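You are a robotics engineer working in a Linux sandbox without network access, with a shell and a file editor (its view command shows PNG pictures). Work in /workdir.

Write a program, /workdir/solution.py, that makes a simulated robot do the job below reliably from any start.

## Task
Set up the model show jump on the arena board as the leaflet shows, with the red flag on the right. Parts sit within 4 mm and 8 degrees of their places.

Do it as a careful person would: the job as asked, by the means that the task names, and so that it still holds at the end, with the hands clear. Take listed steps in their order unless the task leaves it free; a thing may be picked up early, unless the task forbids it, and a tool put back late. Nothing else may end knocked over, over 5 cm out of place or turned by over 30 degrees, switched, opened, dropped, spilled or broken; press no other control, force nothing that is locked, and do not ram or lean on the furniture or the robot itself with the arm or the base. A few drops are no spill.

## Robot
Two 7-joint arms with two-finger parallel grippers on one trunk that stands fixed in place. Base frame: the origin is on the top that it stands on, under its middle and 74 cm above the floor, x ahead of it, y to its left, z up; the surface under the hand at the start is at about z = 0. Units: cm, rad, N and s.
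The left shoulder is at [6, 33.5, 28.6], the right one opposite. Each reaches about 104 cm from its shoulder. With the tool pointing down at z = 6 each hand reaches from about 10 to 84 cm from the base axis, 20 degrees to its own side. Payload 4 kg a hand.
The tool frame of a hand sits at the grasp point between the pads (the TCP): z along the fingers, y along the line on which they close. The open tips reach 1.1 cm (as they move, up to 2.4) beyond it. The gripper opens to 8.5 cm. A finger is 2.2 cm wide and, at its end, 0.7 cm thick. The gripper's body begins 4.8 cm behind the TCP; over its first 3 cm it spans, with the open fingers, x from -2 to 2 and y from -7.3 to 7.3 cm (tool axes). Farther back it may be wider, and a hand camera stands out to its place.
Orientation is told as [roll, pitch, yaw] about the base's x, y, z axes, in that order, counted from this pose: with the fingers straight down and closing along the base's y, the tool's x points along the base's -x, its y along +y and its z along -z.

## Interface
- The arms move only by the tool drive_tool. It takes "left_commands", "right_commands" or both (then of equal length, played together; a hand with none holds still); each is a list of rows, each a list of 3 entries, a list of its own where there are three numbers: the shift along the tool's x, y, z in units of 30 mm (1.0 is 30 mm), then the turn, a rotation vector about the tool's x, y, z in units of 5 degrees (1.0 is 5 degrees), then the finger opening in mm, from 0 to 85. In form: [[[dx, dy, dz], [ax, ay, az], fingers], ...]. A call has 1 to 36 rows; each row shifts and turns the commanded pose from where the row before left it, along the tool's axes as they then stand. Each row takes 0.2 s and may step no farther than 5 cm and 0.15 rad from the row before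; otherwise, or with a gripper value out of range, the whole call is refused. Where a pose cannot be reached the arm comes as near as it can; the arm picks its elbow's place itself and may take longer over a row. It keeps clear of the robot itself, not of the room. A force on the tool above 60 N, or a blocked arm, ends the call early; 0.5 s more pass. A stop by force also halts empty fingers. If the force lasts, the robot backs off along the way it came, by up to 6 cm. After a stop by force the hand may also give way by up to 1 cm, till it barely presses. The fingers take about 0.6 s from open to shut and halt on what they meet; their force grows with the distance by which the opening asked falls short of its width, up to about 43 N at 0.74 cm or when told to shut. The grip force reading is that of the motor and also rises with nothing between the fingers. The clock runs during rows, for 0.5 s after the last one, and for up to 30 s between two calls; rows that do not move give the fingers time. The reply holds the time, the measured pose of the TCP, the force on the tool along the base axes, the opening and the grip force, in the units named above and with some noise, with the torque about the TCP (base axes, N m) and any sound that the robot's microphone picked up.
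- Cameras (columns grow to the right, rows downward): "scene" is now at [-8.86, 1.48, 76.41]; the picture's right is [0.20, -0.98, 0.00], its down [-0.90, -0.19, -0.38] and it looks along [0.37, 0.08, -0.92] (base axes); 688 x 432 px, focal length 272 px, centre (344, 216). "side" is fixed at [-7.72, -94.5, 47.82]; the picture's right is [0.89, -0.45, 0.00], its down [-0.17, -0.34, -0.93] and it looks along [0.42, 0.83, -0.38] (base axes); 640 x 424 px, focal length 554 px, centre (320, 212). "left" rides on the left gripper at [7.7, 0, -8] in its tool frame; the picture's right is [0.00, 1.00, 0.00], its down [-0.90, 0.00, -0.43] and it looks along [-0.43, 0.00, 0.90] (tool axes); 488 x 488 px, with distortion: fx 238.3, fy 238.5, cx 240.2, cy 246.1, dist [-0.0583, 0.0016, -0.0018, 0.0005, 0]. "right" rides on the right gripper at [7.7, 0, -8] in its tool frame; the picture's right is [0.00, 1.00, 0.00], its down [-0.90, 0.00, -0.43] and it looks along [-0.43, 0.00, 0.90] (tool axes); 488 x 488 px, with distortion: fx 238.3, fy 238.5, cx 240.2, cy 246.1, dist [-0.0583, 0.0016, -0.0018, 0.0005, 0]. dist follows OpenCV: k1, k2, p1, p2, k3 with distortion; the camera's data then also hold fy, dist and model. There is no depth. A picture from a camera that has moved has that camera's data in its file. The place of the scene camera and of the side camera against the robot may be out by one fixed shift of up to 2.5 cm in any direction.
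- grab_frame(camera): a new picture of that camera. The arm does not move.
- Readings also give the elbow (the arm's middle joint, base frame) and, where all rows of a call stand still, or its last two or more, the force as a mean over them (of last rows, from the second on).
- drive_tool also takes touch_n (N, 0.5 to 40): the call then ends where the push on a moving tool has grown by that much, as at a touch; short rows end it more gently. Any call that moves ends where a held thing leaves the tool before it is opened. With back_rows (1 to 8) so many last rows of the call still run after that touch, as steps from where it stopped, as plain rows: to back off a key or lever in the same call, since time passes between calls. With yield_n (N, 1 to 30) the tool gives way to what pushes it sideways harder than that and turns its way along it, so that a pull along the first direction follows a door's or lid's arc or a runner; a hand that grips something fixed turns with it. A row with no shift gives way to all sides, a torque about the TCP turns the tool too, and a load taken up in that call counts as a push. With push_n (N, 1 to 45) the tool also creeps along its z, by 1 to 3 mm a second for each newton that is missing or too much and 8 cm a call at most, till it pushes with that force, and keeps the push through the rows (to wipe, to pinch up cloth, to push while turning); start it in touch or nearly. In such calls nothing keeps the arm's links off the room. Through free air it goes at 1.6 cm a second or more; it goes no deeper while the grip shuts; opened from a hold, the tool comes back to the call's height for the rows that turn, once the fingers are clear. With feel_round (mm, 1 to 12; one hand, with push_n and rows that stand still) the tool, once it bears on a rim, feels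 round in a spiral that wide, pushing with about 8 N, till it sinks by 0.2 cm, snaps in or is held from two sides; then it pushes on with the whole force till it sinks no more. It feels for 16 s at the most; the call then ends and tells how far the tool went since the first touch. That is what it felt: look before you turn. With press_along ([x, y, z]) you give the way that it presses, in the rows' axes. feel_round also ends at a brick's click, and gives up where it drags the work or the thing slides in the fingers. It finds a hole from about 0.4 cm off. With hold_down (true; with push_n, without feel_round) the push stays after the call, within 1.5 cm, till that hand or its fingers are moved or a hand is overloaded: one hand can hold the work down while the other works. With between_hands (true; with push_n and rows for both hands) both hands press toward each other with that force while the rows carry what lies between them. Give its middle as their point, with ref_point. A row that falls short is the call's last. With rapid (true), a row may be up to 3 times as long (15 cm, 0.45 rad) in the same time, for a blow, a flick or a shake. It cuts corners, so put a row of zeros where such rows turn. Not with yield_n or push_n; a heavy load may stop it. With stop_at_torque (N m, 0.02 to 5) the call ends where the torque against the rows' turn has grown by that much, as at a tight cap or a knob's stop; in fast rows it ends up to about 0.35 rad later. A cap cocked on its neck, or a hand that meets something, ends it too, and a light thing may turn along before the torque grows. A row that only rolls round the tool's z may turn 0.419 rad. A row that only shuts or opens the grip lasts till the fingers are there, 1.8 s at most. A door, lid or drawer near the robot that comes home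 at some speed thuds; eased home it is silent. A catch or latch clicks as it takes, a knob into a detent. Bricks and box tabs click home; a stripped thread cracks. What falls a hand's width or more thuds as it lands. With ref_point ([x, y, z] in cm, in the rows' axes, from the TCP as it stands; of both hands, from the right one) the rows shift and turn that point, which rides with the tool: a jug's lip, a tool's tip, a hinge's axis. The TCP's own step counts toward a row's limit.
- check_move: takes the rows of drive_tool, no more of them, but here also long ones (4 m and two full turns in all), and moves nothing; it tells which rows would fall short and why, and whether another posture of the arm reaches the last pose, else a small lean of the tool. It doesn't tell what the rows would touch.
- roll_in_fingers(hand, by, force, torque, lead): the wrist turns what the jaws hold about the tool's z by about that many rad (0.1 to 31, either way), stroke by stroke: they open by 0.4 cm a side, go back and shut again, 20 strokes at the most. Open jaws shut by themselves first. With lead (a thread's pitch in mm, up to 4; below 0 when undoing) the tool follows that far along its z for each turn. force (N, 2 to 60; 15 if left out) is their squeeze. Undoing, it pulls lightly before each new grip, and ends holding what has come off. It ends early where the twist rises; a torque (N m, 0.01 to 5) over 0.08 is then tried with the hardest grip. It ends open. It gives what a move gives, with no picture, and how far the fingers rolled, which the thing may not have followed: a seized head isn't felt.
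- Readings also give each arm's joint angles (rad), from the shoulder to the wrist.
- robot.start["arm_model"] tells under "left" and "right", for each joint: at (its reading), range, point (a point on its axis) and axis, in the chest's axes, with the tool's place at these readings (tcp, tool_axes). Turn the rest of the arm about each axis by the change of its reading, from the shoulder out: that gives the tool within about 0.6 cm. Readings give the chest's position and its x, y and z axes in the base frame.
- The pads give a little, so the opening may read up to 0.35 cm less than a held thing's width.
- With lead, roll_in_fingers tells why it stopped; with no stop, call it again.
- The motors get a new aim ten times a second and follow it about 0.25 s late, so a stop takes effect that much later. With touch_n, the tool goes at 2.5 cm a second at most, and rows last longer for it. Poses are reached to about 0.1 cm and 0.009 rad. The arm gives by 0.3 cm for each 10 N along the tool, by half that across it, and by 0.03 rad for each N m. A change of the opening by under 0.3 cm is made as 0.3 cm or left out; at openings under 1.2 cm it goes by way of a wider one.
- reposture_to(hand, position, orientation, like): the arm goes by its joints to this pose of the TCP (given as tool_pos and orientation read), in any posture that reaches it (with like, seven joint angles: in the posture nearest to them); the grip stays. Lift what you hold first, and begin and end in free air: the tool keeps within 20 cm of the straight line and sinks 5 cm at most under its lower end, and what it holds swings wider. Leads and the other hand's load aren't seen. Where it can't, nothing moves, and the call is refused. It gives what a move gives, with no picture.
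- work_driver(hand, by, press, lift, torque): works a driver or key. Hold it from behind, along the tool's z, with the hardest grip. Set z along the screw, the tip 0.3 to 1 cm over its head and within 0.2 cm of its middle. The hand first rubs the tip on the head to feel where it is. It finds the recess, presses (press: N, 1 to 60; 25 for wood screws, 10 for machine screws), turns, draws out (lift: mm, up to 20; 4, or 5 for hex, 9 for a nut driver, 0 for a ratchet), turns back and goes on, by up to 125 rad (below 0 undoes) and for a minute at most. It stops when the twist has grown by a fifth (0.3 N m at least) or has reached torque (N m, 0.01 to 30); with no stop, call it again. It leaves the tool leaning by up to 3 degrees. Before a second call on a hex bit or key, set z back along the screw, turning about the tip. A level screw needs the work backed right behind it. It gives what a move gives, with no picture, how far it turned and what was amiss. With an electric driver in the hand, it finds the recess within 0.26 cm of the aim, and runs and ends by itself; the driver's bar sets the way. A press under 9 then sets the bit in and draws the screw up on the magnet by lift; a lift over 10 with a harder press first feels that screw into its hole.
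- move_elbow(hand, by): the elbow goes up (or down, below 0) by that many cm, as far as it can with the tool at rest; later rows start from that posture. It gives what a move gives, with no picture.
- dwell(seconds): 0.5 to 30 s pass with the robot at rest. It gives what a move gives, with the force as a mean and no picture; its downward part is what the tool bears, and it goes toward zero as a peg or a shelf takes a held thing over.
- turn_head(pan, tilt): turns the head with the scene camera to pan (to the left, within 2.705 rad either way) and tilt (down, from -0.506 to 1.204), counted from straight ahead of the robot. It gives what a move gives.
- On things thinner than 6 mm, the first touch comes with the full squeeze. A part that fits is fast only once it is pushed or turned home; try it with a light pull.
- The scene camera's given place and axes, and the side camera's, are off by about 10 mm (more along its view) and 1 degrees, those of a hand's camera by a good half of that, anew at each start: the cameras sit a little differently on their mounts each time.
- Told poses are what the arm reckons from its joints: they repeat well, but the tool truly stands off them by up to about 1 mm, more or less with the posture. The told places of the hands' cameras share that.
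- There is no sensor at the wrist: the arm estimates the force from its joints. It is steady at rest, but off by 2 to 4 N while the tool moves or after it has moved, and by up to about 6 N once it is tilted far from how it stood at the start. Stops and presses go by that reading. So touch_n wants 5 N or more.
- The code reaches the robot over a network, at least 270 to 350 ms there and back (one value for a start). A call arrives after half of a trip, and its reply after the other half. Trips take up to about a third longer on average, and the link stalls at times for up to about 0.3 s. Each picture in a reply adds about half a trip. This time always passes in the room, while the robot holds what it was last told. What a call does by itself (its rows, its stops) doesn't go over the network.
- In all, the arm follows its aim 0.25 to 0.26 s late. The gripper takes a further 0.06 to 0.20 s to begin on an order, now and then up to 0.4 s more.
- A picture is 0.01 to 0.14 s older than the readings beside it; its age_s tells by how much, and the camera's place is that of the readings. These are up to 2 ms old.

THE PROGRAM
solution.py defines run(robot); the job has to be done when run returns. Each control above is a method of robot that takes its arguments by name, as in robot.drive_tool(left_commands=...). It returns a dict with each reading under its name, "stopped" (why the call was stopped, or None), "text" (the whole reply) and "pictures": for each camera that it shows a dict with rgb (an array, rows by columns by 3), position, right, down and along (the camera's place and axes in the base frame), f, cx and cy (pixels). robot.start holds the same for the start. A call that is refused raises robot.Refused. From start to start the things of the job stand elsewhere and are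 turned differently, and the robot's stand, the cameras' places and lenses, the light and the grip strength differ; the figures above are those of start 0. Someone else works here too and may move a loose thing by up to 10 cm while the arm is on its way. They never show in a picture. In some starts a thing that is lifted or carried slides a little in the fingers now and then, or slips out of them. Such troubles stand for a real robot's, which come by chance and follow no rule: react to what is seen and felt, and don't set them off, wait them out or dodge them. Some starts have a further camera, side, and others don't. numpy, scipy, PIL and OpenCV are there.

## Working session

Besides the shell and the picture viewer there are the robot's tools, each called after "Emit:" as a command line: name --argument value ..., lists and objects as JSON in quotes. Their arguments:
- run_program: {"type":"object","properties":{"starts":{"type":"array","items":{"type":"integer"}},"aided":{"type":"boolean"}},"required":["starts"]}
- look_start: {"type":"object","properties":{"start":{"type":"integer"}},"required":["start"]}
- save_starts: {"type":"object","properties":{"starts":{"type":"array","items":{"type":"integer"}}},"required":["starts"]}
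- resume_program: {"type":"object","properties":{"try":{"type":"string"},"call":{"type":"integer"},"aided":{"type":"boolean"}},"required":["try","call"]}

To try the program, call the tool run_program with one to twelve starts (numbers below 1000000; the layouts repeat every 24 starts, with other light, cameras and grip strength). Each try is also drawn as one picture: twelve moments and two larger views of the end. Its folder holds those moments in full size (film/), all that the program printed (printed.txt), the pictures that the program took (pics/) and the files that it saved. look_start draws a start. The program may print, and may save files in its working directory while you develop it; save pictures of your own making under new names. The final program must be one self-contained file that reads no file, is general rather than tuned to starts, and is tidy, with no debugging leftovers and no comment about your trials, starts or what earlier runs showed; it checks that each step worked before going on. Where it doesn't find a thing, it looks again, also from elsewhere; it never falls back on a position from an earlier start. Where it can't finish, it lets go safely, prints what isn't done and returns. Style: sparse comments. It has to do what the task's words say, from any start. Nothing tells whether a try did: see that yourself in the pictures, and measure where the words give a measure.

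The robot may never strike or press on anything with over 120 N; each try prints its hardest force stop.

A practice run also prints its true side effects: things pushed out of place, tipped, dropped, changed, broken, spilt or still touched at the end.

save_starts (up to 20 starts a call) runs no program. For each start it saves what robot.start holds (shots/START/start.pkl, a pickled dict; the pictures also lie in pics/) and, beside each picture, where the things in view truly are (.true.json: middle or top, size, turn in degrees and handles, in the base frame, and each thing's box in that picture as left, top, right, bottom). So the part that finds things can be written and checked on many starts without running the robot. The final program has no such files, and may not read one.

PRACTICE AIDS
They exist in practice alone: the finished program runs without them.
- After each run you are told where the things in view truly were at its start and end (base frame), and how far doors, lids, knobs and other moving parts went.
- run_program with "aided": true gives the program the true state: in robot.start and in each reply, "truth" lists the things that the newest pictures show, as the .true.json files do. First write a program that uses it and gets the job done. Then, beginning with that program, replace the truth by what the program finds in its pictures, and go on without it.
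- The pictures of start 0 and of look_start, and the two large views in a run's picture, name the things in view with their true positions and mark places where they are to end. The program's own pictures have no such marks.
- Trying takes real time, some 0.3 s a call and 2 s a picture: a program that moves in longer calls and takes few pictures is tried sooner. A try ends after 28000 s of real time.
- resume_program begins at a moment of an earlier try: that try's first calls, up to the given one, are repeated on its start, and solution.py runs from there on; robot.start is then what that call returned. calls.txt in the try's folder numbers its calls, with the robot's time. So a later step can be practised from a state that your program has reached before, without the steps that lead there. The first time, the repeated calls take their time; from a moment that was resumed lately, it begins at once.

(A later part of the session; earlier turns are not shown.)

```bash
cd /workdir && cat src/40_kinds.py src/50_spot.py
```

```text
# ---------------------------------------------------------------- the things of the job

BOARD_TOP, SOCKET_FLOOR, RECESS_FLOOR, RACK_FLOOR, CRADLE_FLOOR = 1.8, 0.6, 1.3, 0.5, 1.2
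SOCKET_X, SOCKET_Y, PLANTER_X, PLANTER_Y = 13.5, {'short': 0.0, 'tall': 6.2}, 5.0, -5.5
SHOULDER, POST_TOP = {'short': 7.5, 'tall': 10.5}, {'short': 12.2, 'tall': 16.2}
POLE_ON_CUP, FLAG_DEPTH = 0.9, 1.4
COLOURS = ('red', 'green', 'blue', 'white', 'black', 'board', 'bench', 'wood', 'other')
QUARTERS = [flat(0, 0, 0, k * np.pi / 2) for k in range(4)]
UPRIGHT, OVERTURNED = [np.eye(3)], [spin(X * np.pi)]
ON_FACE, ON_END = ([spin(axis * s * np.pi / 2) for s in (1, -1)] for axis in (X, Y))


def grip(at, across, width, depth, cost=0.0):
    """Pads on both sides of a point; the tips pass it by depth."""
    return SimpleNamespace(at=np.array(at, float), across=across, width=width, depth=depth, cost=cost)


class Kind:
    """A sort of thing. Marks are coloured patches to spot it by; alike are the turns that leave it the same."""

    def __init__(self, name, shape, coats, step, marks=(), rests=UPRIGHT, grips=(), alike=QUARTERS[:1],
                 levels=(), bulk=None):
        self.name, self.shape, self.coats, self.marks = name, shape, coats, marks
        self.rests, self.grips, self.alike, self.levels = rests, grips, alike, list(levels)
        self.solid = shape.solid if bulk is None else bulk
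        self.corners = self.solid.corners().reshape(-1, 3)
        self.middle = (self.corners.min(0) + self.corners.max(0)) / 2
        self.foot = self.corners[self.corners[:, 2] < self.corners[:, 2].min() + 0.01]
        self.radius = np.linalg.norm(self.corners - self.middle, axis=1).max()
        self.paint(coats[0][1], step)

    def paint(self, body, step):
        """Points on the first coat's surface with their outward areas and colours; later coats cover earlier."""
        points, areas = [], []
        for c, R, h in zip(body.c, body.R, body.h):
            counts = np.ceil(2 * h / step).astype(int)
            for axis, side in itertools.product(range(3), (1, -1)):
                spans = [[side] if k == axis else (2 * np.arange(n) + 1) / n - 1 for k, n in enumerate(counts)]
                face = np.array(list(itertools.product(*spans))) * h @ R.T + c
                points.append(face)
                areas.append(np.tile(side * R[:, axis] * 4 * h.prod() / h[axis] / len(face), (len(face), 1)))
        points, areas = np.vstack(points), np.vstack(areas)
        bare = ~body.holds(points + 0.02 * unit(areas))
        if len(self.rests) == 1 and not self.grips:
            bare &= unit(areas)[:, 2] > 0.3
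        self.points, self.areas = points[bare].astype('f'), areas[bare].astype('f')
        self.colours = self.colour_of(self.points)

    def colour_of(self, points):
        colours = np.full(len(points), COLOURS.index(self.coats[0][0]))
        for colour, solid in self.coats[1:]:
            colours[solid.grown(0.01).holds(points)] = COLOURS.index(colour)
        return colours

    def resting(self, R, level):
        """Its pose when turned by R and lying on a level, with its middle over the origin."""
        return pose(np.append(-(R @ self.middle)[:2], level - (self.corners @ R[2]).min()), R)


def make_board():
    sockets = [(s * SOCKET_X, y, 0) for s in (1, -1) for y in SOCKET_Y.values()]
    lines = [outline(33, 18, BOARD_TOP), outline(18.16, 2.36, BOARD_TOP)]
    lines += [outline(2.09, 2.09, BOARD_TOP) + at for at in sockets]
    lines += [outline(6.16, 2.36, BOARD_TOP) + (s * PLANTER_X, PLANTER_Y, 0) for s in (1, -1)]
    solid = box(33, 18, (0, BOARD_TOP))
    return Kind('board', Shape(solid, 0.45, box(1, 1, (0.5, 1)), np.vstack(lines)),
                [('bench', box(39, 24, (0, BOARD_TOP))), ('board', solid)], 3.0)


def make_leaflet():
    upright = pose(R=spin(X * rad(60)))
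    sheet = box(42.3, (0, 30.3), (-0.3, 0)).at(upright)
    shape = Shape(sheet, 1.0, box(1, 1, 0.1).at(pose(sheet.c[0], sheet.R[0])), place(upright, outline(42.3, (0, 30.3), 0)))
    return Kind('leaflet', shape, [('white', sheet)], 10.0, bulk=sheet + box(42.3, (0, 17), (0, 0.5)))


def make_wall():
    solid = box(18, 2.2, (0, 5))
    grips = [grip((x, 0, 3.4), Y, 2.2, 0.9, 0.12 * abs(x)) for x in (0, 3, -3, 6, -6)]
    grips += [grip((x, 0, 2.5), Z, 5.0, 0.8, 1 + 0.1 * abs(x)) for x in (0, 4, -4, 7, -7)]
    shape = Shape(solid, 0.4, lines=outline(18, 2.2, 4.8))
    return Kind('wall', shape, [('red', solid), ('white', box(19, 3, (4.7, 6)))], 0.75,
                [('white', (0, 0, 5)), ('red', (0, 0, 2.5))], UPRIGHT + ON_FACE[:1] + ON_END[:1] + OVERTURNED,
                grips, QUARTERS[::2])


def make_planter():
    solid = box(6.04, 2.22, (0, 2.1))
    return Kind('planter', Shape(solid, 0.25), [('green', solid), ('other', box(5.2, 1.4, (1.9, 3)))], 0.6,
                [('green', (0, 0, 1.3))], UPRIGHT + ON_FACE[:1] + ON_END[:1] + OVERTURNED,
                [grip((0, 0, 1.3), X, 6.0, 0.5), grip((0, 0, 1.3), Y, 2.2, 0.5, 0.3)], QUARTERS[::2],
                bulk=solid + box(5.6, 1.8, (2, 3.1)))


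def make_standard(size, colour):
    shoulder, top = SHOULDER[size], POST_TOP[size]
    solid = box(2, 2, (0, shoulder - 0.03)) + box(1.4, 1.4, (shoulder - 0.5, top - 0.2))
    panel = np.array([(1, -0.55, 2.35), (1, 0.55, 2.35), (1, 0.55, shoulder - 1.03), (1, -0.55, shoulder - 1.03)])
    lines = np.vstack([place(T, np.stack([panel, np.roll(panel, -1, 0)], 1)) for T in QUARTERS])
    panels = join([box(2.1, 1.1, (2.35, shoulder - 1)).at(T) for T in QUARTERS[:2]])
    shown = box(2, 2, (1.2, shoulder)) + box(1.4, 1.4, (shoulder - 0.5, top - 0.1))
    grips = [grip((0, 0, top - 1.9), axis, 1.4, 1.1) for axis in (X, Y)]
    grips += [grip((0, 0, shoulder - 1.6), axis, 2.0, 0.7, 1.0) for axis in (X, Y)]
    return Kind(size + ' standard', Shape(solid, 0.25, lines=lines), [('white', shown), (colour, panels)], 0.66,
                [(colour, (0, 0, shoulder / 2 + 0.7))], UPRIGHT + ON_FACE[:1], grips, QUARTERS, [RACK_FLOOR],
                bulk=solid + box(1.2, 1.2, (top - 1, top)))


def make_cup():
    sleeve = [box((0.775, 1.09), 2.18, (0, 1.6)).at(T) for T in QUARTERS]
    cradle = [box((1, 3.2), (s * 0.7, s * 0.93), (0, 1.35)) for s in (1, -1)] + [box((1, 3.2), 1.86, (0, 0.3))]
    bulk = box(2.18, 2.18, (0, 1.6)) + box((1, 3.2), 1.86, (0, 1.35))
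    return Kind('cup', Shape(join(sleeve + cradle), 0.2), [('black', bulk)], 0.45, [('black', (1.0, 0, 0.8))],
                UPRIGHT + ON_FACE + ON_END + OVERTURNED,
                [grip((1.055, 0, 0.8), X, 4.29, 0.55), grip((0, 0, 0.8), Y, 2.18, 0.55, 0.2)], bulk=bulk)


def make_pole(colour):
    core = box(24.5, 0.84, 0.84)
    rings = [[(x, 0.6 * np.cos(a), 0.6 * np.sin(a)), (x, 0.6 * np.cos(a + 0.4), 0.6 * np.sin(a + 0.4))]
             for x in np.arange(8) * 3.5 - 12.25 for a in np.arange(0, 6.2, 0.4)]
    stripes = join([box(3.5, 2, 2).at(flat(x, 0)) for x in (-7, 0, 7)])
    round_ = drum(0.56, 24.5).at(pose(R=ON_END[0]))
    shape = Shape(round_, 0.4, box(1, 0.1, 0.1), rings, [((-12.25, 0, 0), (12.25, 0, 0), 0.6)])
    grips = [grip((x, 0, 0), Y, 1.2, 0.75, 0.3 * abs(x)) for x in (0, 2.5, -2.5, 5, -5)]
    return Kind(colour + ' pole', shape, [(colour, core), ('white', stripes)], 0.7,
                [(colour, (3.5, 0, 0)), (colour, (10.5, 0, 0))], UPRIGHT, grips, QUARTERS[::2], [CRADLE_FLOOR],
                bulk=box(24.5, 1.2, 1.2))


def make_flag(colour):
    cap = box(2.08, 2.08, (0, 1.69))
    hems = np.array([[(0.2, 0, 5.98), (3.0, 0, 4.88)], [(0.2, 0, 3.85), (3.0, 0, 4.88)]])
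    cloth = [box((0, x), 0.18, (3.78 + 0.37 * x, 6.06 - 0.39 * x)) for x in (0.6, 1.2, 1.8, 2.4)]
    cloth += [beam(*(hem - inward * Z), 0.26, 0.19) for hem, inward in zip(hems, (0.14, -0.14))]
    solid = join([cap, box(0.28, 0.28, (1, 6))] + cloth)
    shape = Shape(solid, 0.2, cap, np.vstack([hems + 0.1 * Y, hems - 0.1 * Y]), [((0, 0, 1.7), (0, 0, 3.8), 0.19)])
    bulk = join([cap, box(0.4, 0.4, (1, 6)), box((0, 1.5), 0.2, (3.7, 6)), box((1.5, 3), 0.2, (4.3, 5.5))])
    return Kind(colour + ' flag', shape, [(colour, solid)], 0.55, [(colour, (0.2, 0, 1.8))], UPRIGHT + ON_FACE + ON_END[1:],
                [grip((0, 0, 0.9), Y, 2.09, 0.6), grip((0, 0, 0.9), X, 2.09, 0.6, 0.5)], bulk=bulk)


BOARD, LEAFLET = make_board(), make_leaflet()
WALL, PLANTER, CUP = make_wall(), make_planter(), make_cup()
STANDARD = {'short': make_standard('short', 'red'), 'tall': make_standard('tall', 'blue')}
POLE = {'short': make_pole('red'), 'tall': make_pole('blue')}
FLAG = {1: make_flag('red'), -1: make_flag('white')}
KIT = {WALL: 1, PLANTER: 2, STANDARD['short']: 2, STANDARD['tall']: 2, CUP: 4,
       POLE['short']: 1, POLE['tall']: 1, FLAG[1]: 1, FLAG[-1]: 1}


# ---------------------------------------------------------------- spotting things by colour and shape

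def ramp(x, low, high):
    return np.clip((x - low) / (high - low), 0, 1)


def colour_maps(view, board=None):
    """How well each pixel fits each of COLOURS, judged against the bench's wood."""
    log = np.log(cv2.GaussianBlur(view.rgb, (0, 0), 0.6) + 4)
    u, v, light = log[..., 0] - log[..., 1], log[..., 2] - log[..., 1], log[..., 1]
    wood = (u > 0.08) & (u < 0.42) & (v < -0.2) & (light > 4)
    if not wood.any():
        return np.zeros(wood.shape + (len(COLOURS),), np.float32)
    bench = wood if board is None else wood & ~silhouette(view, board)
    bench = bench if bench.sum() > 2000 else wood
    u, v = u - np.median(u[bench]), v - np.median(v[bench])
    near = [cv2.blur(cv2.blur(a.astype(np.float32), (61, 61)), (61, 61)) for a in (light * wood, wood)]
    light = light - (near[0] + 0.02 * np.median(light[wood])) / (near[1] + 0.02)
    grey = v - u
    red = ramp(u + 0.3 * v, 0.09, 0.19) * ramp(u, -0.02, 0.08)
    green = ramp(-u - v, 0.06, 0.2) * ramp(-u, 0.08, 0.18) * ramp(-light, 0, 0.2)
    blue = ramp(grey - 0.3 * light, 0.58, 0.76) * ramp(v, 0.3, 0.45)
    pale = ramp(grey + 0.25 * np.maximum(light, 0), 0.22, 0.36)
    white = pale * ramp(light, -0.5, -0.2)
    black = ramp(0.4 * ramp(grey, 0.1, 0.4) - light, 0.5, 0.8) * (1 - red) * (1 - green) * (1 - ramp(grey, 0.6, 0.8))
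    wood = (1 - red) * (1 - green) * (1 - pale) * (1 - black)
    board = ramp(-cv2.GaussianBlur(u + 0.25 * v, (0, 0), 1.2), 0.015, 0.04)
    return np.dstack([red, green, blue, white, black, wood * board, wood * (1 - board), wood, 1 - wood]).astype('f')


def silhouette(view, solid):
    mask = np.zeros(view.size[::-1], np.uint8)
    lines = place(inv(view.T), box_lines(solid)).reshape(-1, 12, 2, 3)
    t = np.linspace(0, 1, 12)[:, None, None, None]
    points = (lines[:, :, 0] * (1 - t) + lines[:, :, 1] * t).transpose(1, 0, 2, 3).reshape(len(lines), -1, 3)
    for p, uv in zip(points, view.pixels(points)):
        if (p[:, 2] > 0.5).sum() > 2:
            cv2.fillConvexPoly(mask, cv2.convexHull(np.rint(uv[p[:, 2] > 0.5]).astype(np.int32)), 1)
    return mask > 0


def agreement(view, kind, poses, colour=None):
    """For each pose, the pixels that the thing would fill, those in clear view and those of the right colour."""
    chosen = slice(None) if colour is None else kind.colours == colour
    M = (inv(view.T) @ np.reshape(poses, (-1, 4, 4))).astype('f')
    turn = M[:, :3, :3].transpose(0, 2, 1)
    p = kind.points[chosen] @ turn + M[:, None, :3, 3]
    facing = -(kind.areas[chosen] @ turn * p).sum(2)
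    grazing = 0.15 * np.linalg.norm(kind.areas[chosen], axis=1) * p[..., 2]
    area = facing * (facing > grazing) * view.f[0] ** 2 / np.maximum(p[..., 2], 3) ** 3
    uv = view.pixels(p)
    u, v = np.rint(np.clip(uv, 0, view.size - 1)).astype(int).transpose(2, 0, 1)
    clear = area * (view.inside(uv) & view.clear[v, u] & (p[..., 2] > 3))
    return area.sum(1), clear.sum(1), (clear * view.colours[v, u, kind.colours[chosen]]).sum(1)


def merit(view, kind, poses):
    batches = [agreement(view, kind, poses[i:i + 1500]) for i in range(0, len(poses), 1500)]
    whole, clear, right = np.concatenate(batches, 1)
    return right - 0.45 * clear


def turned(poses, centres, moves):
    """Each pose after each level move (dx, dy, turn about its centre)."""
    R = turns(Z, moves[:, 2])
    T = np.tile(np.eye(4), (len(poses), len(moves), 1, 1))
    T[..., :3, :3] = R @ poses[:, None, :3, :3]
    T[..., :3, 3] = np.einsum('mij,nj->nmi', R, poses[:, :3, 3] - centres) + centres[:, None] + moves * [1, 1, 0]
    return T


def climb(view, kind, poses, keep, steps):
    """Slides and turns the best few unlike poses until their colours fit best."""
    starts, best = [], poses[np.argsort(-merit(view, kind, poses))[:300]]
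    for T in best:
        if len(starts) < keep and all(unlike(kind, T, other, 1.5 * steps[0]) for other in starts):
            starts.append(T)
    poses = np.array(starts)
    moves = np.array(list(itertools.product((0, -1, 1), repeat=3))) * [1, 1, 1.3 / max(kind.radius, 4)]
    for step in steps:
        tried = turned(poses, poses[:, :3, :3] @ kind.middle + poses[:, :3, 3], moves * step)
        merits = merit(view, kind, tried.reshape(-1, 4, 4)).reshape(len(poses), -1)
        poses = tried[np.arange(len(poses)), merits.argmax(1)]
    return poses, merits.max(1)


def unlike(kind, A, B, by):
    """Whether two poses put some corner of the thing farther apart than by."""
    corners = place(A, kind.corners)
    return all(np.abs(corners - place(B @ S, kind.corners)).max() > by for S in kind.alike)


def settle(view, kind, T, blocks, slack=1.0, lean=0.004, rise=0.1):
    """Fits a thing that rests near T to the picture's edges; gives its pose and how well it fits."""
    middle = place(T, kind.middle)
    scale = view.f[0] / np.linalg.norm(middle - view.eye)

    def moved(x):
        return pose(middle) @ nudge(x) @ pose(-middle) @ T

    sigma = [slack, slack, rise + 10 * lean, lean, lean, 1.5 * slack / max(kind.radius, 4)]
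    reaches = np.maximum(np.array([0.7, 0.45, 0.3, 0.15, 0, 0]) * min(slack * scale, 14), [2.5, 2.5, 2, 2, 1.5, 1.5])
    fit = fit_edges([(view, kind.shape, blocks)], lambda x: [inv(view.T) @ moved(x)], sigma, reaches)
    return moved(fit.x), fit.score[0]


def misfits(view, kind, poses, clear):
    """How badly each pose explains the picture, if faces that look the same way have one shade; weighted by size."""
    uv = view.project(np.vstack([place(T, kind.corners) for T in poses]))
    low, high = np.clip(uv.min(0) - 4, 0, view.size - 9), np.clip(uv.max(0) + 4, 8, view.size - 1)
    step = max(np.sqrt((high - low).prod()) / (56 if kind.radius < 4 else 90), 0.4)
    grid = np.stack(np.meshgrid(*(np.arange(a, b, step) for a, b in zip(low, high))), -1)
    ways, faces = view.rays(grid), []
    for T in poses:
        hit, points, normals = kind.shape.solid.cast(place(inv(T), view.eye), ways @ T[:3, :3])
        faces.append((hit * (1 + np.abs(normals).argmax(1) + 3 * kind.colour_of(points))).reshape(grid.shape[:2]))
    used = cv2.dilate(np.any(faces, 0).astype(np.uint8), np.ones((2 * int(2.5 / step) + 1,) * 2)) > 0
    used &= view.sample(clear.astype('f'), grid) > 0.99
    if used.sum() < 40:
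        return np.zeros(len(poses))
    shades, errors = np.log(view.sample(view.tone, grid)[used] + 10), []
    for face in faces:
        A = np.column_stack([cv2.GaussianBlur((face == i).astype('f'), (0, 0), 0.9 / step)[used] for i in np.union1d(face, [0])])
        A = np.column_stack([A, A[:, :1] * (grid[used] - low) / (high - low)])
        rest = shades - A @ np.linalg.lstsq(A, shades, rcond=1e-3)[0]
        errors.append(np.sqrt((rest ** 2).sum(1) + 0.001).mean())
    return np.log(errors) * min(np.sqrt(used.sum() / 900) * step, 1.5)


def differs(A, B):
    return angle(A, B) > 0.8 or apart(A, B) > 3.5


def best_fit(view, kind, poses, blocks, slack, fallen, known=None):
    """The best of some rough poses and their rivals once settled, its edges' fit, and its lead over the rivals.

    The lead that a known thing has from earlier pictures counts for the poses that agree with it.
    """
    def costs():
        earlier = [known.lead * differs(T, known.T) if known else 0 for T, _ in fits]
        return misfits(view, kind, [T for T, _ in fits], view.clear) + earlier

    lean = 0.03 if fallen else 0.004
    fits = [settle(view, kind, T, blocks, slack, lean) for T in poses]
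    fits += [settle(view, kind, T, blocks, 0.3, lean) for T in rivals(kind, fits[costs().argmin()][0], fallen)]
    cost = costs()
    T, edges = fits[cost.argmin()]
    others = [c for c, (F, _) in zip(cost, fits) if all(differs(F, T @ S) for S in kind.alike)]
    return T, edges, min(min(others, default=np.inf) - cost.min(), 1.0)


def looks_right(view, kind, T, shown, edges=0.0):
    """Whether that share of the thing is in clear view with its colours in place; well-fitting edges excuse shade."""
    (whole,), (clear,), (right,) = agreement(view, kind, T)
    needed = np.interp(edges, (0.55, 0.8), (0.66, 0.28))
    if clear < max(shown * whole, 25) or right < needed * clear:
        return False
    parts = [agreement(view, kind, T, colour) for colour in set(kind.colours)]
    return all(good[0] > min(needed, 0.4) * seen[0] - 3 - 0.01 * clear for _, seen, good in parts)


def level_poses(xs, ys, yaws):
    moves = np.array(list(itertools.product(xs, ys, yaws)), float)
    return turned(np.eye(4)[None], np.zeros((1, 3)), moves)[0]


def bench_grid(step, reach=90):
    span = np.arange(-reach, reach + 1, step)
    grid = np.array(list(itertools.product(span, span, [0.0])))
    return grid[(np.linalg.norm(grid, axis=1) < reach) & (grid[:, 0] > -30)]


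def colour_at(view, points, colour):
    """A colour's fit at points; 0 where they are out of clear view."""
    p = place(inv(view.T), points)
    uv = view.pixels(p)
    u, v = np.moveaxis(np.rint(np.clip(uv, 0, view.size - 1)).astype(int), -1, 0)
    clear = view.inside(uv) & view.clear[v, u] & (p[..., 2] > 3)
    return clear if colour is None else clear * view.colours[v, u, COLOURS.index(colour)]


def find_board(view, blocks, rise=0.1, near=None):
    """The board, anywhere or near a pose; rise is the doubt about the camera's height."""
    grid = bench_grid(2.5, 70)
    grid = grid[colour_at(view, grid + BOARD_TOP * Z, 'board') > 0.3]
    if near is not None:
        grid = grid[np.linalg.norm(grid - near[:3, 3], axis=1) < 13]
    poses = [] if near is None else [near]
    if len(grid):
        tried = np.concatenate([pose(p) @ level_poses([0], [0], rad(np.arange(0, 180, 10))) for p in grid])
        tried, merits = climb(view, BOARD, tried, 3, (1.5, 1.5, 0.8, 0.5))
        poses += list(tried[merits > 0.7 * merits.max()])
    fits = [settle(view, BOARD, T @ S, blocks, 1.5, 0.004 + 0.008 * rise, rise) for T in poses for S in QUARTERS[::2]]
    T, score = max(fits, key=lambda fit: fit[1], default=(None, 0))
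    return T if score > 0.5 else None


def fit_mount(views, boards, known=None):
    """How a camera sits off its told pose, and the board's pose, from the board as each view shows it."""
    start = flat(*boards[-1][:2, 3], 0, heading(boards[-1])) if known is None else known
    sigma = np.array([1.0] * 3 + [0.015] * 3 + ([2, 2, 0.03, 0.05] if known is None else [1e-3] * 4))
    corners = BOARD.corners[1::2]

    def poses(x):
        return [inv(view.told @ nudge(x)) @ start @ flat(*x[6:]) for view in views]

    def miss(x):
        off = [place(M, corners) - place(inv(view.T) @ T, corners) for M, view, T in zip(poses(x), views, boards)]
        return np.append(np.ravel(off) / 0.1, x / sigma)

    x = least_squares(miss, np.zeros(10), loss='soft_l1', x_scale=sigma).x
    sights = [(view, BOARD.shape, view.robot) for view in views]
    fit = fit_edges(sights, lambda more: poses(x + more), sigma, [4, 3, 2, 2, 1.5])
    x = x + fit.x
    for view in views:
        view.T = view.told @ nudge(x)
    board = start @ flat(*x[6:])
    return nudge(x), flat(*board[:2, 3], 0, heading(board))


def best_border(view, poses, outer, inner, beyond=()):
    """The pose with the most pairs of points that have wood at the outer and none at the inner or beyond."""
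    counts = []
    for batch in np.array_split(poses, len(poses) // 3000 + 1):
        a, b, *more = (p @ batch[:, :3, :3].transpose(0, 2, 1) + batch[:, None, :3, 3] for p in (outer, inner, *beyond))
        strays = sum(colour_at(view, p, 'wood') for p in [b] + more)
        counts.append((colour_at(view, a, 'wood') * colour_at(view, b, 'other') - strays).sum(1))
    counts = np.concatenate(counts)
    return poses[counts.argmax()], counts.max()


def find_house(view, near=None):
    """The house wall runs along the bench's far edge."""
    poses = level_poses([0], np.arange(30, 110, 1.0), [0])
    poses = np.concatenate([flat(0, 0, 0, rad(turn)) @ poses for turn in range(-170, -9)])
    if near is not None:
        poses = poses[np.linalg.norm(poses[:, :3, 3] - near[:3, 3], axis=1) < 8]
    line = np.outer(np.arange(-110, 111, 2.5), X)
    T, count = best_border(view, poses, line - 1.5 * Y, line + 1.5 * Y, [line + 6 * Y, line + 12 * Y])
    return T if count > 6 else None


def find_leaflet(view, house, blocks, near=None):
    poses = house @ level_poses(np.arange(-80, 80, 1.5), np.arange(-42, -13, 1.5), rad(np.arange(-30, 31, 3)))
    if near is not None:
        poses = poses[np.linalg.norm(poses[:, :3, 3] - near[:3, 3], axis=1) < 10]
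    up = LEAFLET.solid.R[0, :, 1]
    foot = np.outer(np.arange(-20, 21, 2.5), X)
    sides = [(s * 21.15 * X + t * up, s * 1.5 * X) for s in (1, -1) for t in np.arange(1, 14, 1.5)]
    outer = np.vstack([foot - 2 * Y] + [p + out for p, out in sides])
    inner = np.vstack([foot + 1.2 * up] + [p - out for p, out in sides])
    T, count = best_border(view, poses, outer, inner)
    return settle(view, LEAFLET, settle(view, LEAFLET, T, blocks, 2.5)[0], blocks, 1.0)[0] if count > 8 else None


def spot_parts(view, kinds, levels, allowed, blocks, fallen=()):
    """Parts that account for coloured patches in clear view, as (kind, pose, lead), the largest first."""
    found = []
    for colour in sorted({colour for kind in kinds for colour, _ in kind.marks}):
        mask = (view.colours[..., COLOURS.index(colour)] > 0.5) & view.clear
        _, _, stats, centres = cv2.connectedComponentsWithStats(mask.astype(np.uint8))
        for area, centre in zip(stats[1:, cv2.CC_STAT_AREA], centres[1:]):
            ground = view.on_level(centre, 2.0)[0]
            size = area * (np.linalg.norm(ground - view.eye) / view.f[0]) ** 2
            if area < 4 or not 0.25 < size < 400 or not allowed(ground):
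                continue
            for kind in kinds:
                poses = patch_poses(view, kind, colour, centre, levels(ground), kind in fallen)
                if not len(poses):
                    continue
                whole = agreement(view, kind, poses, COLOURS.index(colour))[0]
                poses = poses[(area < 1.8 * whole + 10) & (area > 0.03 * whole)]
                if len(poses):
                    keep = 10 if kind in fallen else 4
                    poses, merits = climb(view, kind, poses, keep, (1.4, 1.4, 0.7, 0.7, 0.35))
                    if looks_right(view, kind, poses[merits.argmax()], 0.4, 0.7):
                        found.append((merits.max(), kind, poses[merits > 0.7 * merits.max()]))
    parts = []
    for _, kind, poses in sorted(found, key=lambda f: -f[0]):
        shown = 0.8 if kind.radius < 4 else 0.45
        poses = [T for T in poses if looks_right(view, kind, T, shown, 0.7)]
        if poses:
            T, edges, lead = best_fit(view, kind, poses, blocks, 0.7, kind in fallen)
            distinct = kind.radius > 4 or alone(view, kind, T) or (edges > 0.72 and agreement(view, kind, T)[1][0] > 300)
            if edges > 0.4 and distinct and looks_right(view, kind, T, shown, edges):
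                parts.append((kind, T, lead))
                view.clear &= ~silhouette(view, kind.solid.at(T).grown(0.25))
    return parts


def alone(view, kind, T):
    """Whether bare wood lies round a small thing, so that it is no piece of a larger one."""
    solid = kind.solid.at(T)
    ring = silhouette(view, solid.grown(1.3)) & ~silhouette(view, solid.grown(0.5))
    clear = ring & view.clear
    return clear.sum() > 0.6 * ring.sum() and view.colours[clear, COLOURS.index('other')].mean() < 0.16


def rivals(kind, T, fallen):
    """Poses that fill nearly the same outline."""
    if kind in POLE.values():
        return [T @ pose(x * X) for x in (-7, 7)]
    if kind in STANDARD.values() and T[2, 2] > 0.9:
        return [T @ flat(0, 0, 0, turn) for turn in rad([30, -30])]
    long = np.ptp(kind.corners, axis=0).argmax()
    pivot = pose(kind.middle * np.eye(3)[long])
    pivot[2, 3] = kind.middle[2]
    poses = [T]
    for R in Rotation.create_group('O').as_matrix():
        F = T @ pivot @ pose(R=R) @ inv(pivot)
        rests = any(rest[2] @ F[2, :3] > 0.9 for rest in (kind.rests if fallen else UPRIGHT))
        if abs(R[long, long]) > 0.9 and rests and all(angle(F, other @ S) > 0.1 for other in poses for S in kind.alike):
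            poses.append(shifted(F, (place(T, kind.corners)[:, 2].min() - place(F, kind.corners)[:, 2].min()) * Z))
    return poses[1:]


def patch_poses(view, kind, colour, pixel, levels, fallen):
    """Poses that would put one of a kind's marks at a pixel."""
    poses = [np.zeros((0, 4, 4))]
    yaws = np.arange(0, 2 * np.pi, min(0.39, 1.4 / kind.radius))
    for mark in (np.array(at, float) for c, at in kind.marks if c == colour):
        for R, level in itertools.product(kind.rests if fallen else UPRIGHT,
                                          levels + kind.levels if fallen else kind.levels or levels):
            T = kind.resting(R, level)
            at = place(T, mark)
            T = shifted(T, view.on_level(pixel, at[2])[0] - at)
            poses.append(turned(T[None], place(T, mark)[None], np.outer(yaws, Z))[0])
    return np.concatenate(poses)
```

```bash
cd /workdir && cat src/60_motion.py src/70_plan.py
```

```text
# ---------------------------------------------------------------- moving an arm

SWINGS = np.array([0, 0.4, -0.4, 0.8, -0.8])
OVER_LOW_PARTS, OVER_ALL_PARTS = 8.0, 19.0


def line(A, B, step):
    count = int(max(1, np.ceil(apart(A, B) / step), np.ceil(angle(A, B) / 0.12)))
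    return [between(A, B, (i + 1) / count) for i in range(count)]


def lowest(solid):
    return solid.corners()[..., 2].min()


def swept(solid, poses):
    return join([solid.at(T) for T in poses])


class Space:
    """What an arm keeps clear of: the things on the bench, fixtures with their margins, and on its way a floor."""

    def __init__(self, kin, things, fixtures, floor):
        self.kin, self.things, self.fixtures, self.floor = kin, things, fixtures, floor
        self.column = fixtures + kin.base.grown(0.8)

    def arm_gap(self, q):
        """The least room that the links have at rows of joint angles, beyond what they should."""
        ends, t = self.kin.bones(q), np.linspace(0, 1, 10)[:, None]
        points = ends[:, :-1, None] * (1 - t) + ends[:, 1:, None] * t
        radii = np.broadcast_to(LINK_RADII[:, None], points.shape[:-1]).ravel()
        tools = self.kin.chain(q)[0]
        upper_arm = (points[:, 0] - tools[:, None, :3, 3]) @ tools[:, :3, :3]
        points = points.reshape(-1, 3)
        return min((self.fixtures.distance(points) - radii).min(), (self.things.distance(points) - radii).min() - 2,
                   (points[:, 2] - radii).min() - 3, HAND_BODY.distance(upper_arm.reshape(-1, 3)).min() - LINK_RADII[0] - 1)

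    def arm_fits(self, q, room, slack=0.0):
        return self.kin.room(q).min() >= room and self.arm_gap(q) >= slack

    def postures(self, poses):
        """Joint angles that reach all the poses, for each swing of the elbow that does; the best first."""
        q, room = self.kin.solve(np.tile(poses, (len(SWINGS), 1, 1)), np.repeat(SWINGS, len(poses)))
        q, room = q.reshape(len(SWINGS), -1, 7), room.reshape(len(SWINGS), -1).min(1)
        costs = 0.5 * np.abs(SWINGS) + 4 * np.maximum(0.4 - room, 0)
        for i in np.argsort(costs):
            if room[i] > 0.12 and np.ptp(q[i], axis=0).max() < 1.6 and self.arm_fits(q[i], 0.12):
                yield q[i], costs[i]

    def joint_line(self, stops, step):
        rows = []
        for a, b in zip(stops, stops[1:]):
            tools = self.kin.chain(np.linspace(a, b, 9))[0]
            count = max(max(apart(A, B) / step, angle(A, B) / 0.125) for A, B in zip(tools, tools[1:]))
            rows.append(np.linspace(a, b, 2 + int(max(8 * count, np.abs(b - a).max() / 0.14)))[1:])
        return np.vstack(rows)

    def route(self, q, start, q_goal, goal, solid, step):
        """A way up, across and down: the poses of each leg, and the joint angles across."""
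        rng = np.random.default_rng(0)
        slack = min(0, solid.at(start).gap(self.column, 0), self.arm_gap(q[None])) - 0.1

        def rise(q, T, height, margin):
            lift = height - lowest(solid.at(T))
            if lift < 0.3:
                return [], q, T
            poses = line(T, shifted(T, lift * Z), step)
            rows, hands = self.kin.follow(q, poses), swept(solid, poses)
            if hands.gap(self.column, 0) >= slack and hands.gap(self.things, 1) >= margin and self.arm_fits(rows, 0.03, slack):
                return poses, rows[-1], poses[-1]

        levels = [(rise(q, start, h, -np.inf), rise(q_goal, goal, h, 0.5)) for h in np.arange(self.floor + 1, 36, 3)]
        ups, downs = ([end for end in ends if end] for ends in zip(*levels))
        levels = [level for level in levels if all(level)]
        for attempt in range(400 if ups and downs else 0):
            if attempt < len(levels):
                (up, a, _), (down, b, _) = levels[attempt]
                stops = [a, b]
            else:
                (up, a, _), (down, b, _) = ups[rng.integers(len(ups))], downs[rng.integers(len(downs))]
                spread = np.array([1, 0.7, 0.7, 1, 1, 1, 2]) * (0.15 + attempt / 600)
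                shares = np.sort(rng.uniform(0.1, 0.9, 1 + attempt % 2))
                stops = [a] + [a + t * (b - a) + rng.normal(0, spread) for t in shares] + [b]
            rows = self.joint_line(stops, step)
            across = self.kin.chain(rows)[0]
            if across[:, 2, 2].max() > max(-0.7, start[2, 2], goal[2, 2]) + 0.1:
                continue
            hands = swept(solid, across)
            if (lowest(hands) > self.floor and hands.gap(self.things, 2) >= 2
                    and hands.gap(self.column, 0) >= slack and self.arm_fits(rows, 0.03, slack)):
                across[-1] = down[-1] if down else goal
                return up, list(across), (down[-2::-1] + [goal]) if down else [], rows
        return None


class Arm:
    """One arm: what it was last told, what it reads and what it holds."""

    def __init__(self, robot, name):
        start = robot.start
        self.robot, self.name = robot, name
        self.kin = Kinematics(start['arm_model'][name], pose(start['chest position'], np.array(start['chest axes']).T))
        self.read(start)
        self.aim, self.opening, self.mount = self.tool, min(self.width, 8.5), np.eye(4)
        self.load = self.hold = self.rest = None

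    def read(self, reply):
        R = Rotation.from_euler('xyz', reply[self.name + '_orientation']).as_matrix() @ DOWN
        self.tool = pose(reply[self.name + '_tool_pos'], R)
        self.q = np.array(reply[self.name + '_joint angles'])
        self.width = reply[self.name + '_grip_width']
        self.force = np.array(reply[self.name + '_contact_force'])

    def body(self):
        return join([self.kin.base, self.kin.links(self.q), hand_solid(self.width).at(self.tool)])

    def carried(self):
        hand = hand_solid(self.width)
        return hand + self.load.kind.solid.at(self.hold) if self.load else hand

    def call(self, control, **arguments):
        try:
            reply = getattr(self.robot, control)(**arguments)
        except self.robot.Refused as refusal:
            raise Trouble(f'{control} was refused: {refusal}')
        self.read(reply)
        if reply['stopped']:
            self.aim = pose(self.tool[:3, 3], self.aim[:3, :3])
        astray = apart(self.aim, self.tool) > 0.25 or angle(self.aim, self.tool) > rad(0.8)
        self.aim = between(self.aim, self.tool, 1.0 if astray else 0.3)
        if self.load and self.width < self.opening + 0.25:
            raise Trouble(f'the {self.load.kind.name} slipped out of the fingers')
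        return reply['stopped']

    def drive(self, poses, **options):
        """Runs rows through the poses; tells whether a touch ended them."""
        for i in range(0, len(poses), 36):
            batch = poses[i:i + 36]
            steps = [inv(A) @ B for A, B in zip([self.aim] + batch, batch)]
            rows = [[(S[:3, 3] / 3).tolist(), (rotvec(S[:3, :3]) / rad(5)).tolist(), float(10 * self.opening)] for S in steps]
            self.aim = batch[-1]
            stopped = self.call('drive_tool', **{self.name + '_commands': rows}, **options)
            if stopped and options:
                return True
            if stopped:
                raise Trouble(f'the {self.name} arm {stopped}')
            if not options and (apart(self.tool, batch[-1]) > 1 or angle(self.tool, batch[-1]) > rad(4)):
                raise Trouble(f'the {self.name} arm fell short')
        return False

    def move(self, T, step=3.0, **options):
        return self.drive(line(self.aim, T, step), **options)

    def set_fingers(self, opening):
        self.opening = float(np.clip(opening, 0, 8.5))
        self.drive([self.aim] * 3)

    def reposture(self, T, like):
        self.aim = T
        turn = Rotation.from_matrix(T[:3, :3] @ DOWN).as_euler('xyz')
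        stopped = self.call('reposture_to', hand=self.name, position=T[:3, 3].tolist(), orientation=turn.tolist(),
                            like=like.tolist())
        if stopped:
            raise Trouble(f'the {self.name} arm {stopped}')

    def travel(self, goal, space, onward=()):
        """Goes to a pose by a clear way, arriving in a posture that can go on to the onward poses."""
        solid, step = self.carried(), 3.2 if self.load else 4.5
        for q, _ in itertools.islice(space.postures(np.array([goal, *onward])), 2):
            way = space.route(self.q, self.aim, q[0], goal, solid, step)
            if way:
                break
        else:
            raise Trouble(f'no clear way for the {self.name} arm')
        up, across, down, rows = way
        poses = up + up[-1:] + across + (across[-1:] if down else []) + down
        ahead = [T for A, B in zip([goal, *onward], onward) for T in line(A, B, 3)]
        tracked = self.kin.follow(self.q, poses + ahead)
        slack = min(0, space.arm_gap(self.q[None])) - 0.1
        room = min(0.1, self.kin.room(self.q[None])[0] - 0.03)
        if abs(tracked[-1, 2]) < 1.1 and space.arm_fits(tracked, room, slack):
            self.drive(poses)
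            return
        self.drive(up)
        for i in list(range(5, len(rows) - 2, 6)) + [len(rows) - 1]:
            self.reposture(across[i], rows[i])
        self.drive(down)


# ---------------------------------------------------------------- choosing a grasp

TILTS = rad([0, 12, -12, 24, -24, 37, -37, 45, -45, 53, -53])
BACK_OFF, TIP_CLEARANCE, DIRECT_LIMIT = 8.5, 0.25, 5.0


def backed_off(T, by=BACK_OFF):
    return T @ pose(-by * Z)


def grasps(kind, T):
    """Ways to take a thing that lies at T."""
    for g in kind.grips:
        across = T[:3, :3] @ g.across
        if abs(across[2]) > 0.4:
            continue
        for flip, tilt, back in itertools.product((1, -1), TILTS, (0, 0.35, 0.7)):
            y = flip * across
            z = spin(y * tilt) @ unit(y * y[2] - Z)
            tip = place(T, g.at) + (g.depth - back) * z
            tip[2] = max(tip[2], TIP_CLEARANCE + 1.1 * abs(np.sin(tilt)) + (g.width / 2 + 1.4) * abs(y[2]))
            if (tip - place(T, g.at)) @ z > -0.15:
                tool = pose(tip - tip_reach(g.width) * z, np.column_stack([np.cross(y, z), y, z]))
                yield SimpleNamespace(tool=tool, hold=inv(tool) @ T, width=g.width,
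                                      cost=g.cost + 3 * abs(tilt) + 2 * back)


def stretch(kin, T):
    """The cost of reaching far; infinite where the wrist would be too near or too far."""
    wrist = np.linalg.norm(T[:3, 3] - kin.lengths[2] * T[:3, 2] - kin.shoulder)
    return 0.06 * max(wrist - 55, 0) if 24.6 < wrist < 71 else np.inf


def hand_gap(space, poses, opening, width):
    """The room that the hand has along these poses, open, and at the first of them also shut."""
    fingers = swept(finger_solid(opening), poses) + finger_solid(width).at(poses[0])
    body = swept(HAND_BODY, poses)
    if lowest(fingers) < TIP_CLEARANCE - 0.05 or lowest(body) < 1 or (fingers + body).gap(space.column, 0) < 0:
        return -1.0
    return min(fingers.gap(space.things, 1), body.gap(space.things, 1.5) - 0.5)


def lift_poses(tool):
    """A thing leaves its seat straight up, then goes back the way the hand came."""
    return [shifted(tool, 2 * Z), shifted(backed_off(tool, 4), 2 * Z)]


def clears_own(kind, grasp, opening):
    """Whether the open hand slides on and off the thing without touching it."""
    hand = swept(hand_solid(opening), [pose(-by * Z) for by in (0, 1, 2, 3.5, 5)]) + finger_solid(grasp.width + 0.3)
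    return hand.gap(kind.solid.at(grasp.hold), 0.1) >= 0.1


def taking(space, kind, grasp):
    """The cost of taking a thing by a grasp and how wide to open for it, or None."""
    poses = [backed_off(grasp.tool, by) for by in (0, 1.5, 3.5, 6, BACK_OFF)]
    if swept(kind.solid.at(grasp.hold), lift_poses(grasp.tool)).gap(space.column, 0) < -0.6:
        return None
    for spare, extra in ((1.5, 0), (0.8, 1)):
        opening = grasp.width + spare
        gap = hand_gap(space, poses, opening, grasp.width) if clears_own(kind, grasp, opening) else -1.0
        if gap > 0.15 and hand_solid(opening).at(poses[-1]).gap(space.things, 1) >= 1:
            for _, cost in space.postures(np.array([poses[-1], poses[0], *lift_poses(grasp.tool), shifted(poses[-1], 8 * Z)])):
                return cost + extra + 2 * max(0.6 - gap, 0), opening
            return None


def setting(space, kind, grasp, goal, hover):
    """The cost of setting a thing down at a goal, or None; the grasp tells its hold and the fingers' width."""
    tool = goal @ inv(grasp.hold)
    down = [shifted(tool, by * Z) for by in (0, 1.2, 2.5, 4.5, 7, hover + 2)]
    away = [backed_off(tool, by) for by in (1.5, 3.5, 6, BACK_OFF)]
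    gap = hand_gap(space, down + away, grasp.width + 0.8, grasp.width)
    if gap > 0.12 and swept(kind.solid.at(grasp.hold), down).gap(space.column, 0) > -0.6:
        for _, cost in space.postures(np.array([down[-1], tool, away[-1], shifted(tool, 15 * Z), shifted(away[-1], 7 * Z)])):
            return cost + 2 * max(0.25 - gap, 0)


def best_plan(arms, things, goals, space_for, reluctance, limit=np.inf):
    """The cheapest way to bring one of the things to one of the goals with one arm."""
    options = []
    for thing, arm in itertools.product(things, arms):
        for grasp in grasps(thing.kind, thing.T):
            first = grasp.cost + stretch(arm.kin, grasp.tool) + reluctance(arm, grasp.tool, thing)
            for goal, S in itertools.product(goals if first < limit else [], thing.kind.alike):
                tool = goal.T @ S @ inv(grasp.hold)
                cost = first + goal.cost + stretch(arm.kin, tool) + 0.01 * apart(tool, grasp.tool)
                if tool[2, 2] < -0.55 and cost < limit:
                    options.append((cost + reluctance(arm, tool), arm, thing, grasp, goal, S))
    best, taken = None, {}
    for cost, arm, thing, grasp, goal, S in sorted(options, key=lambda option: option[0]):
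        if cost >= limit:
            break
        space = space_for(arm, thing)
        if id(grasp) not in taken:
            taken[id(grasp)] = taking(space, thing.kind, grasp)
        if taken[id(grasp)] and cost + taken[id(grasp)][0] < limit:
            extra = setting(space, thing.kind, grasp, goal.T @ S, goal.hover)
            if extra is not None and cost + taken[id(grasp)][0] + extra < limit:
                limit = cost + taken[id(grasp)][0] + extra
                best = SimpleNamespace(arm=arm, thing=thing, grasp=grasp, goal=goal, turn=S, cost=limit,
                                       opening=taken[id(grasp)][1])
    return best
```

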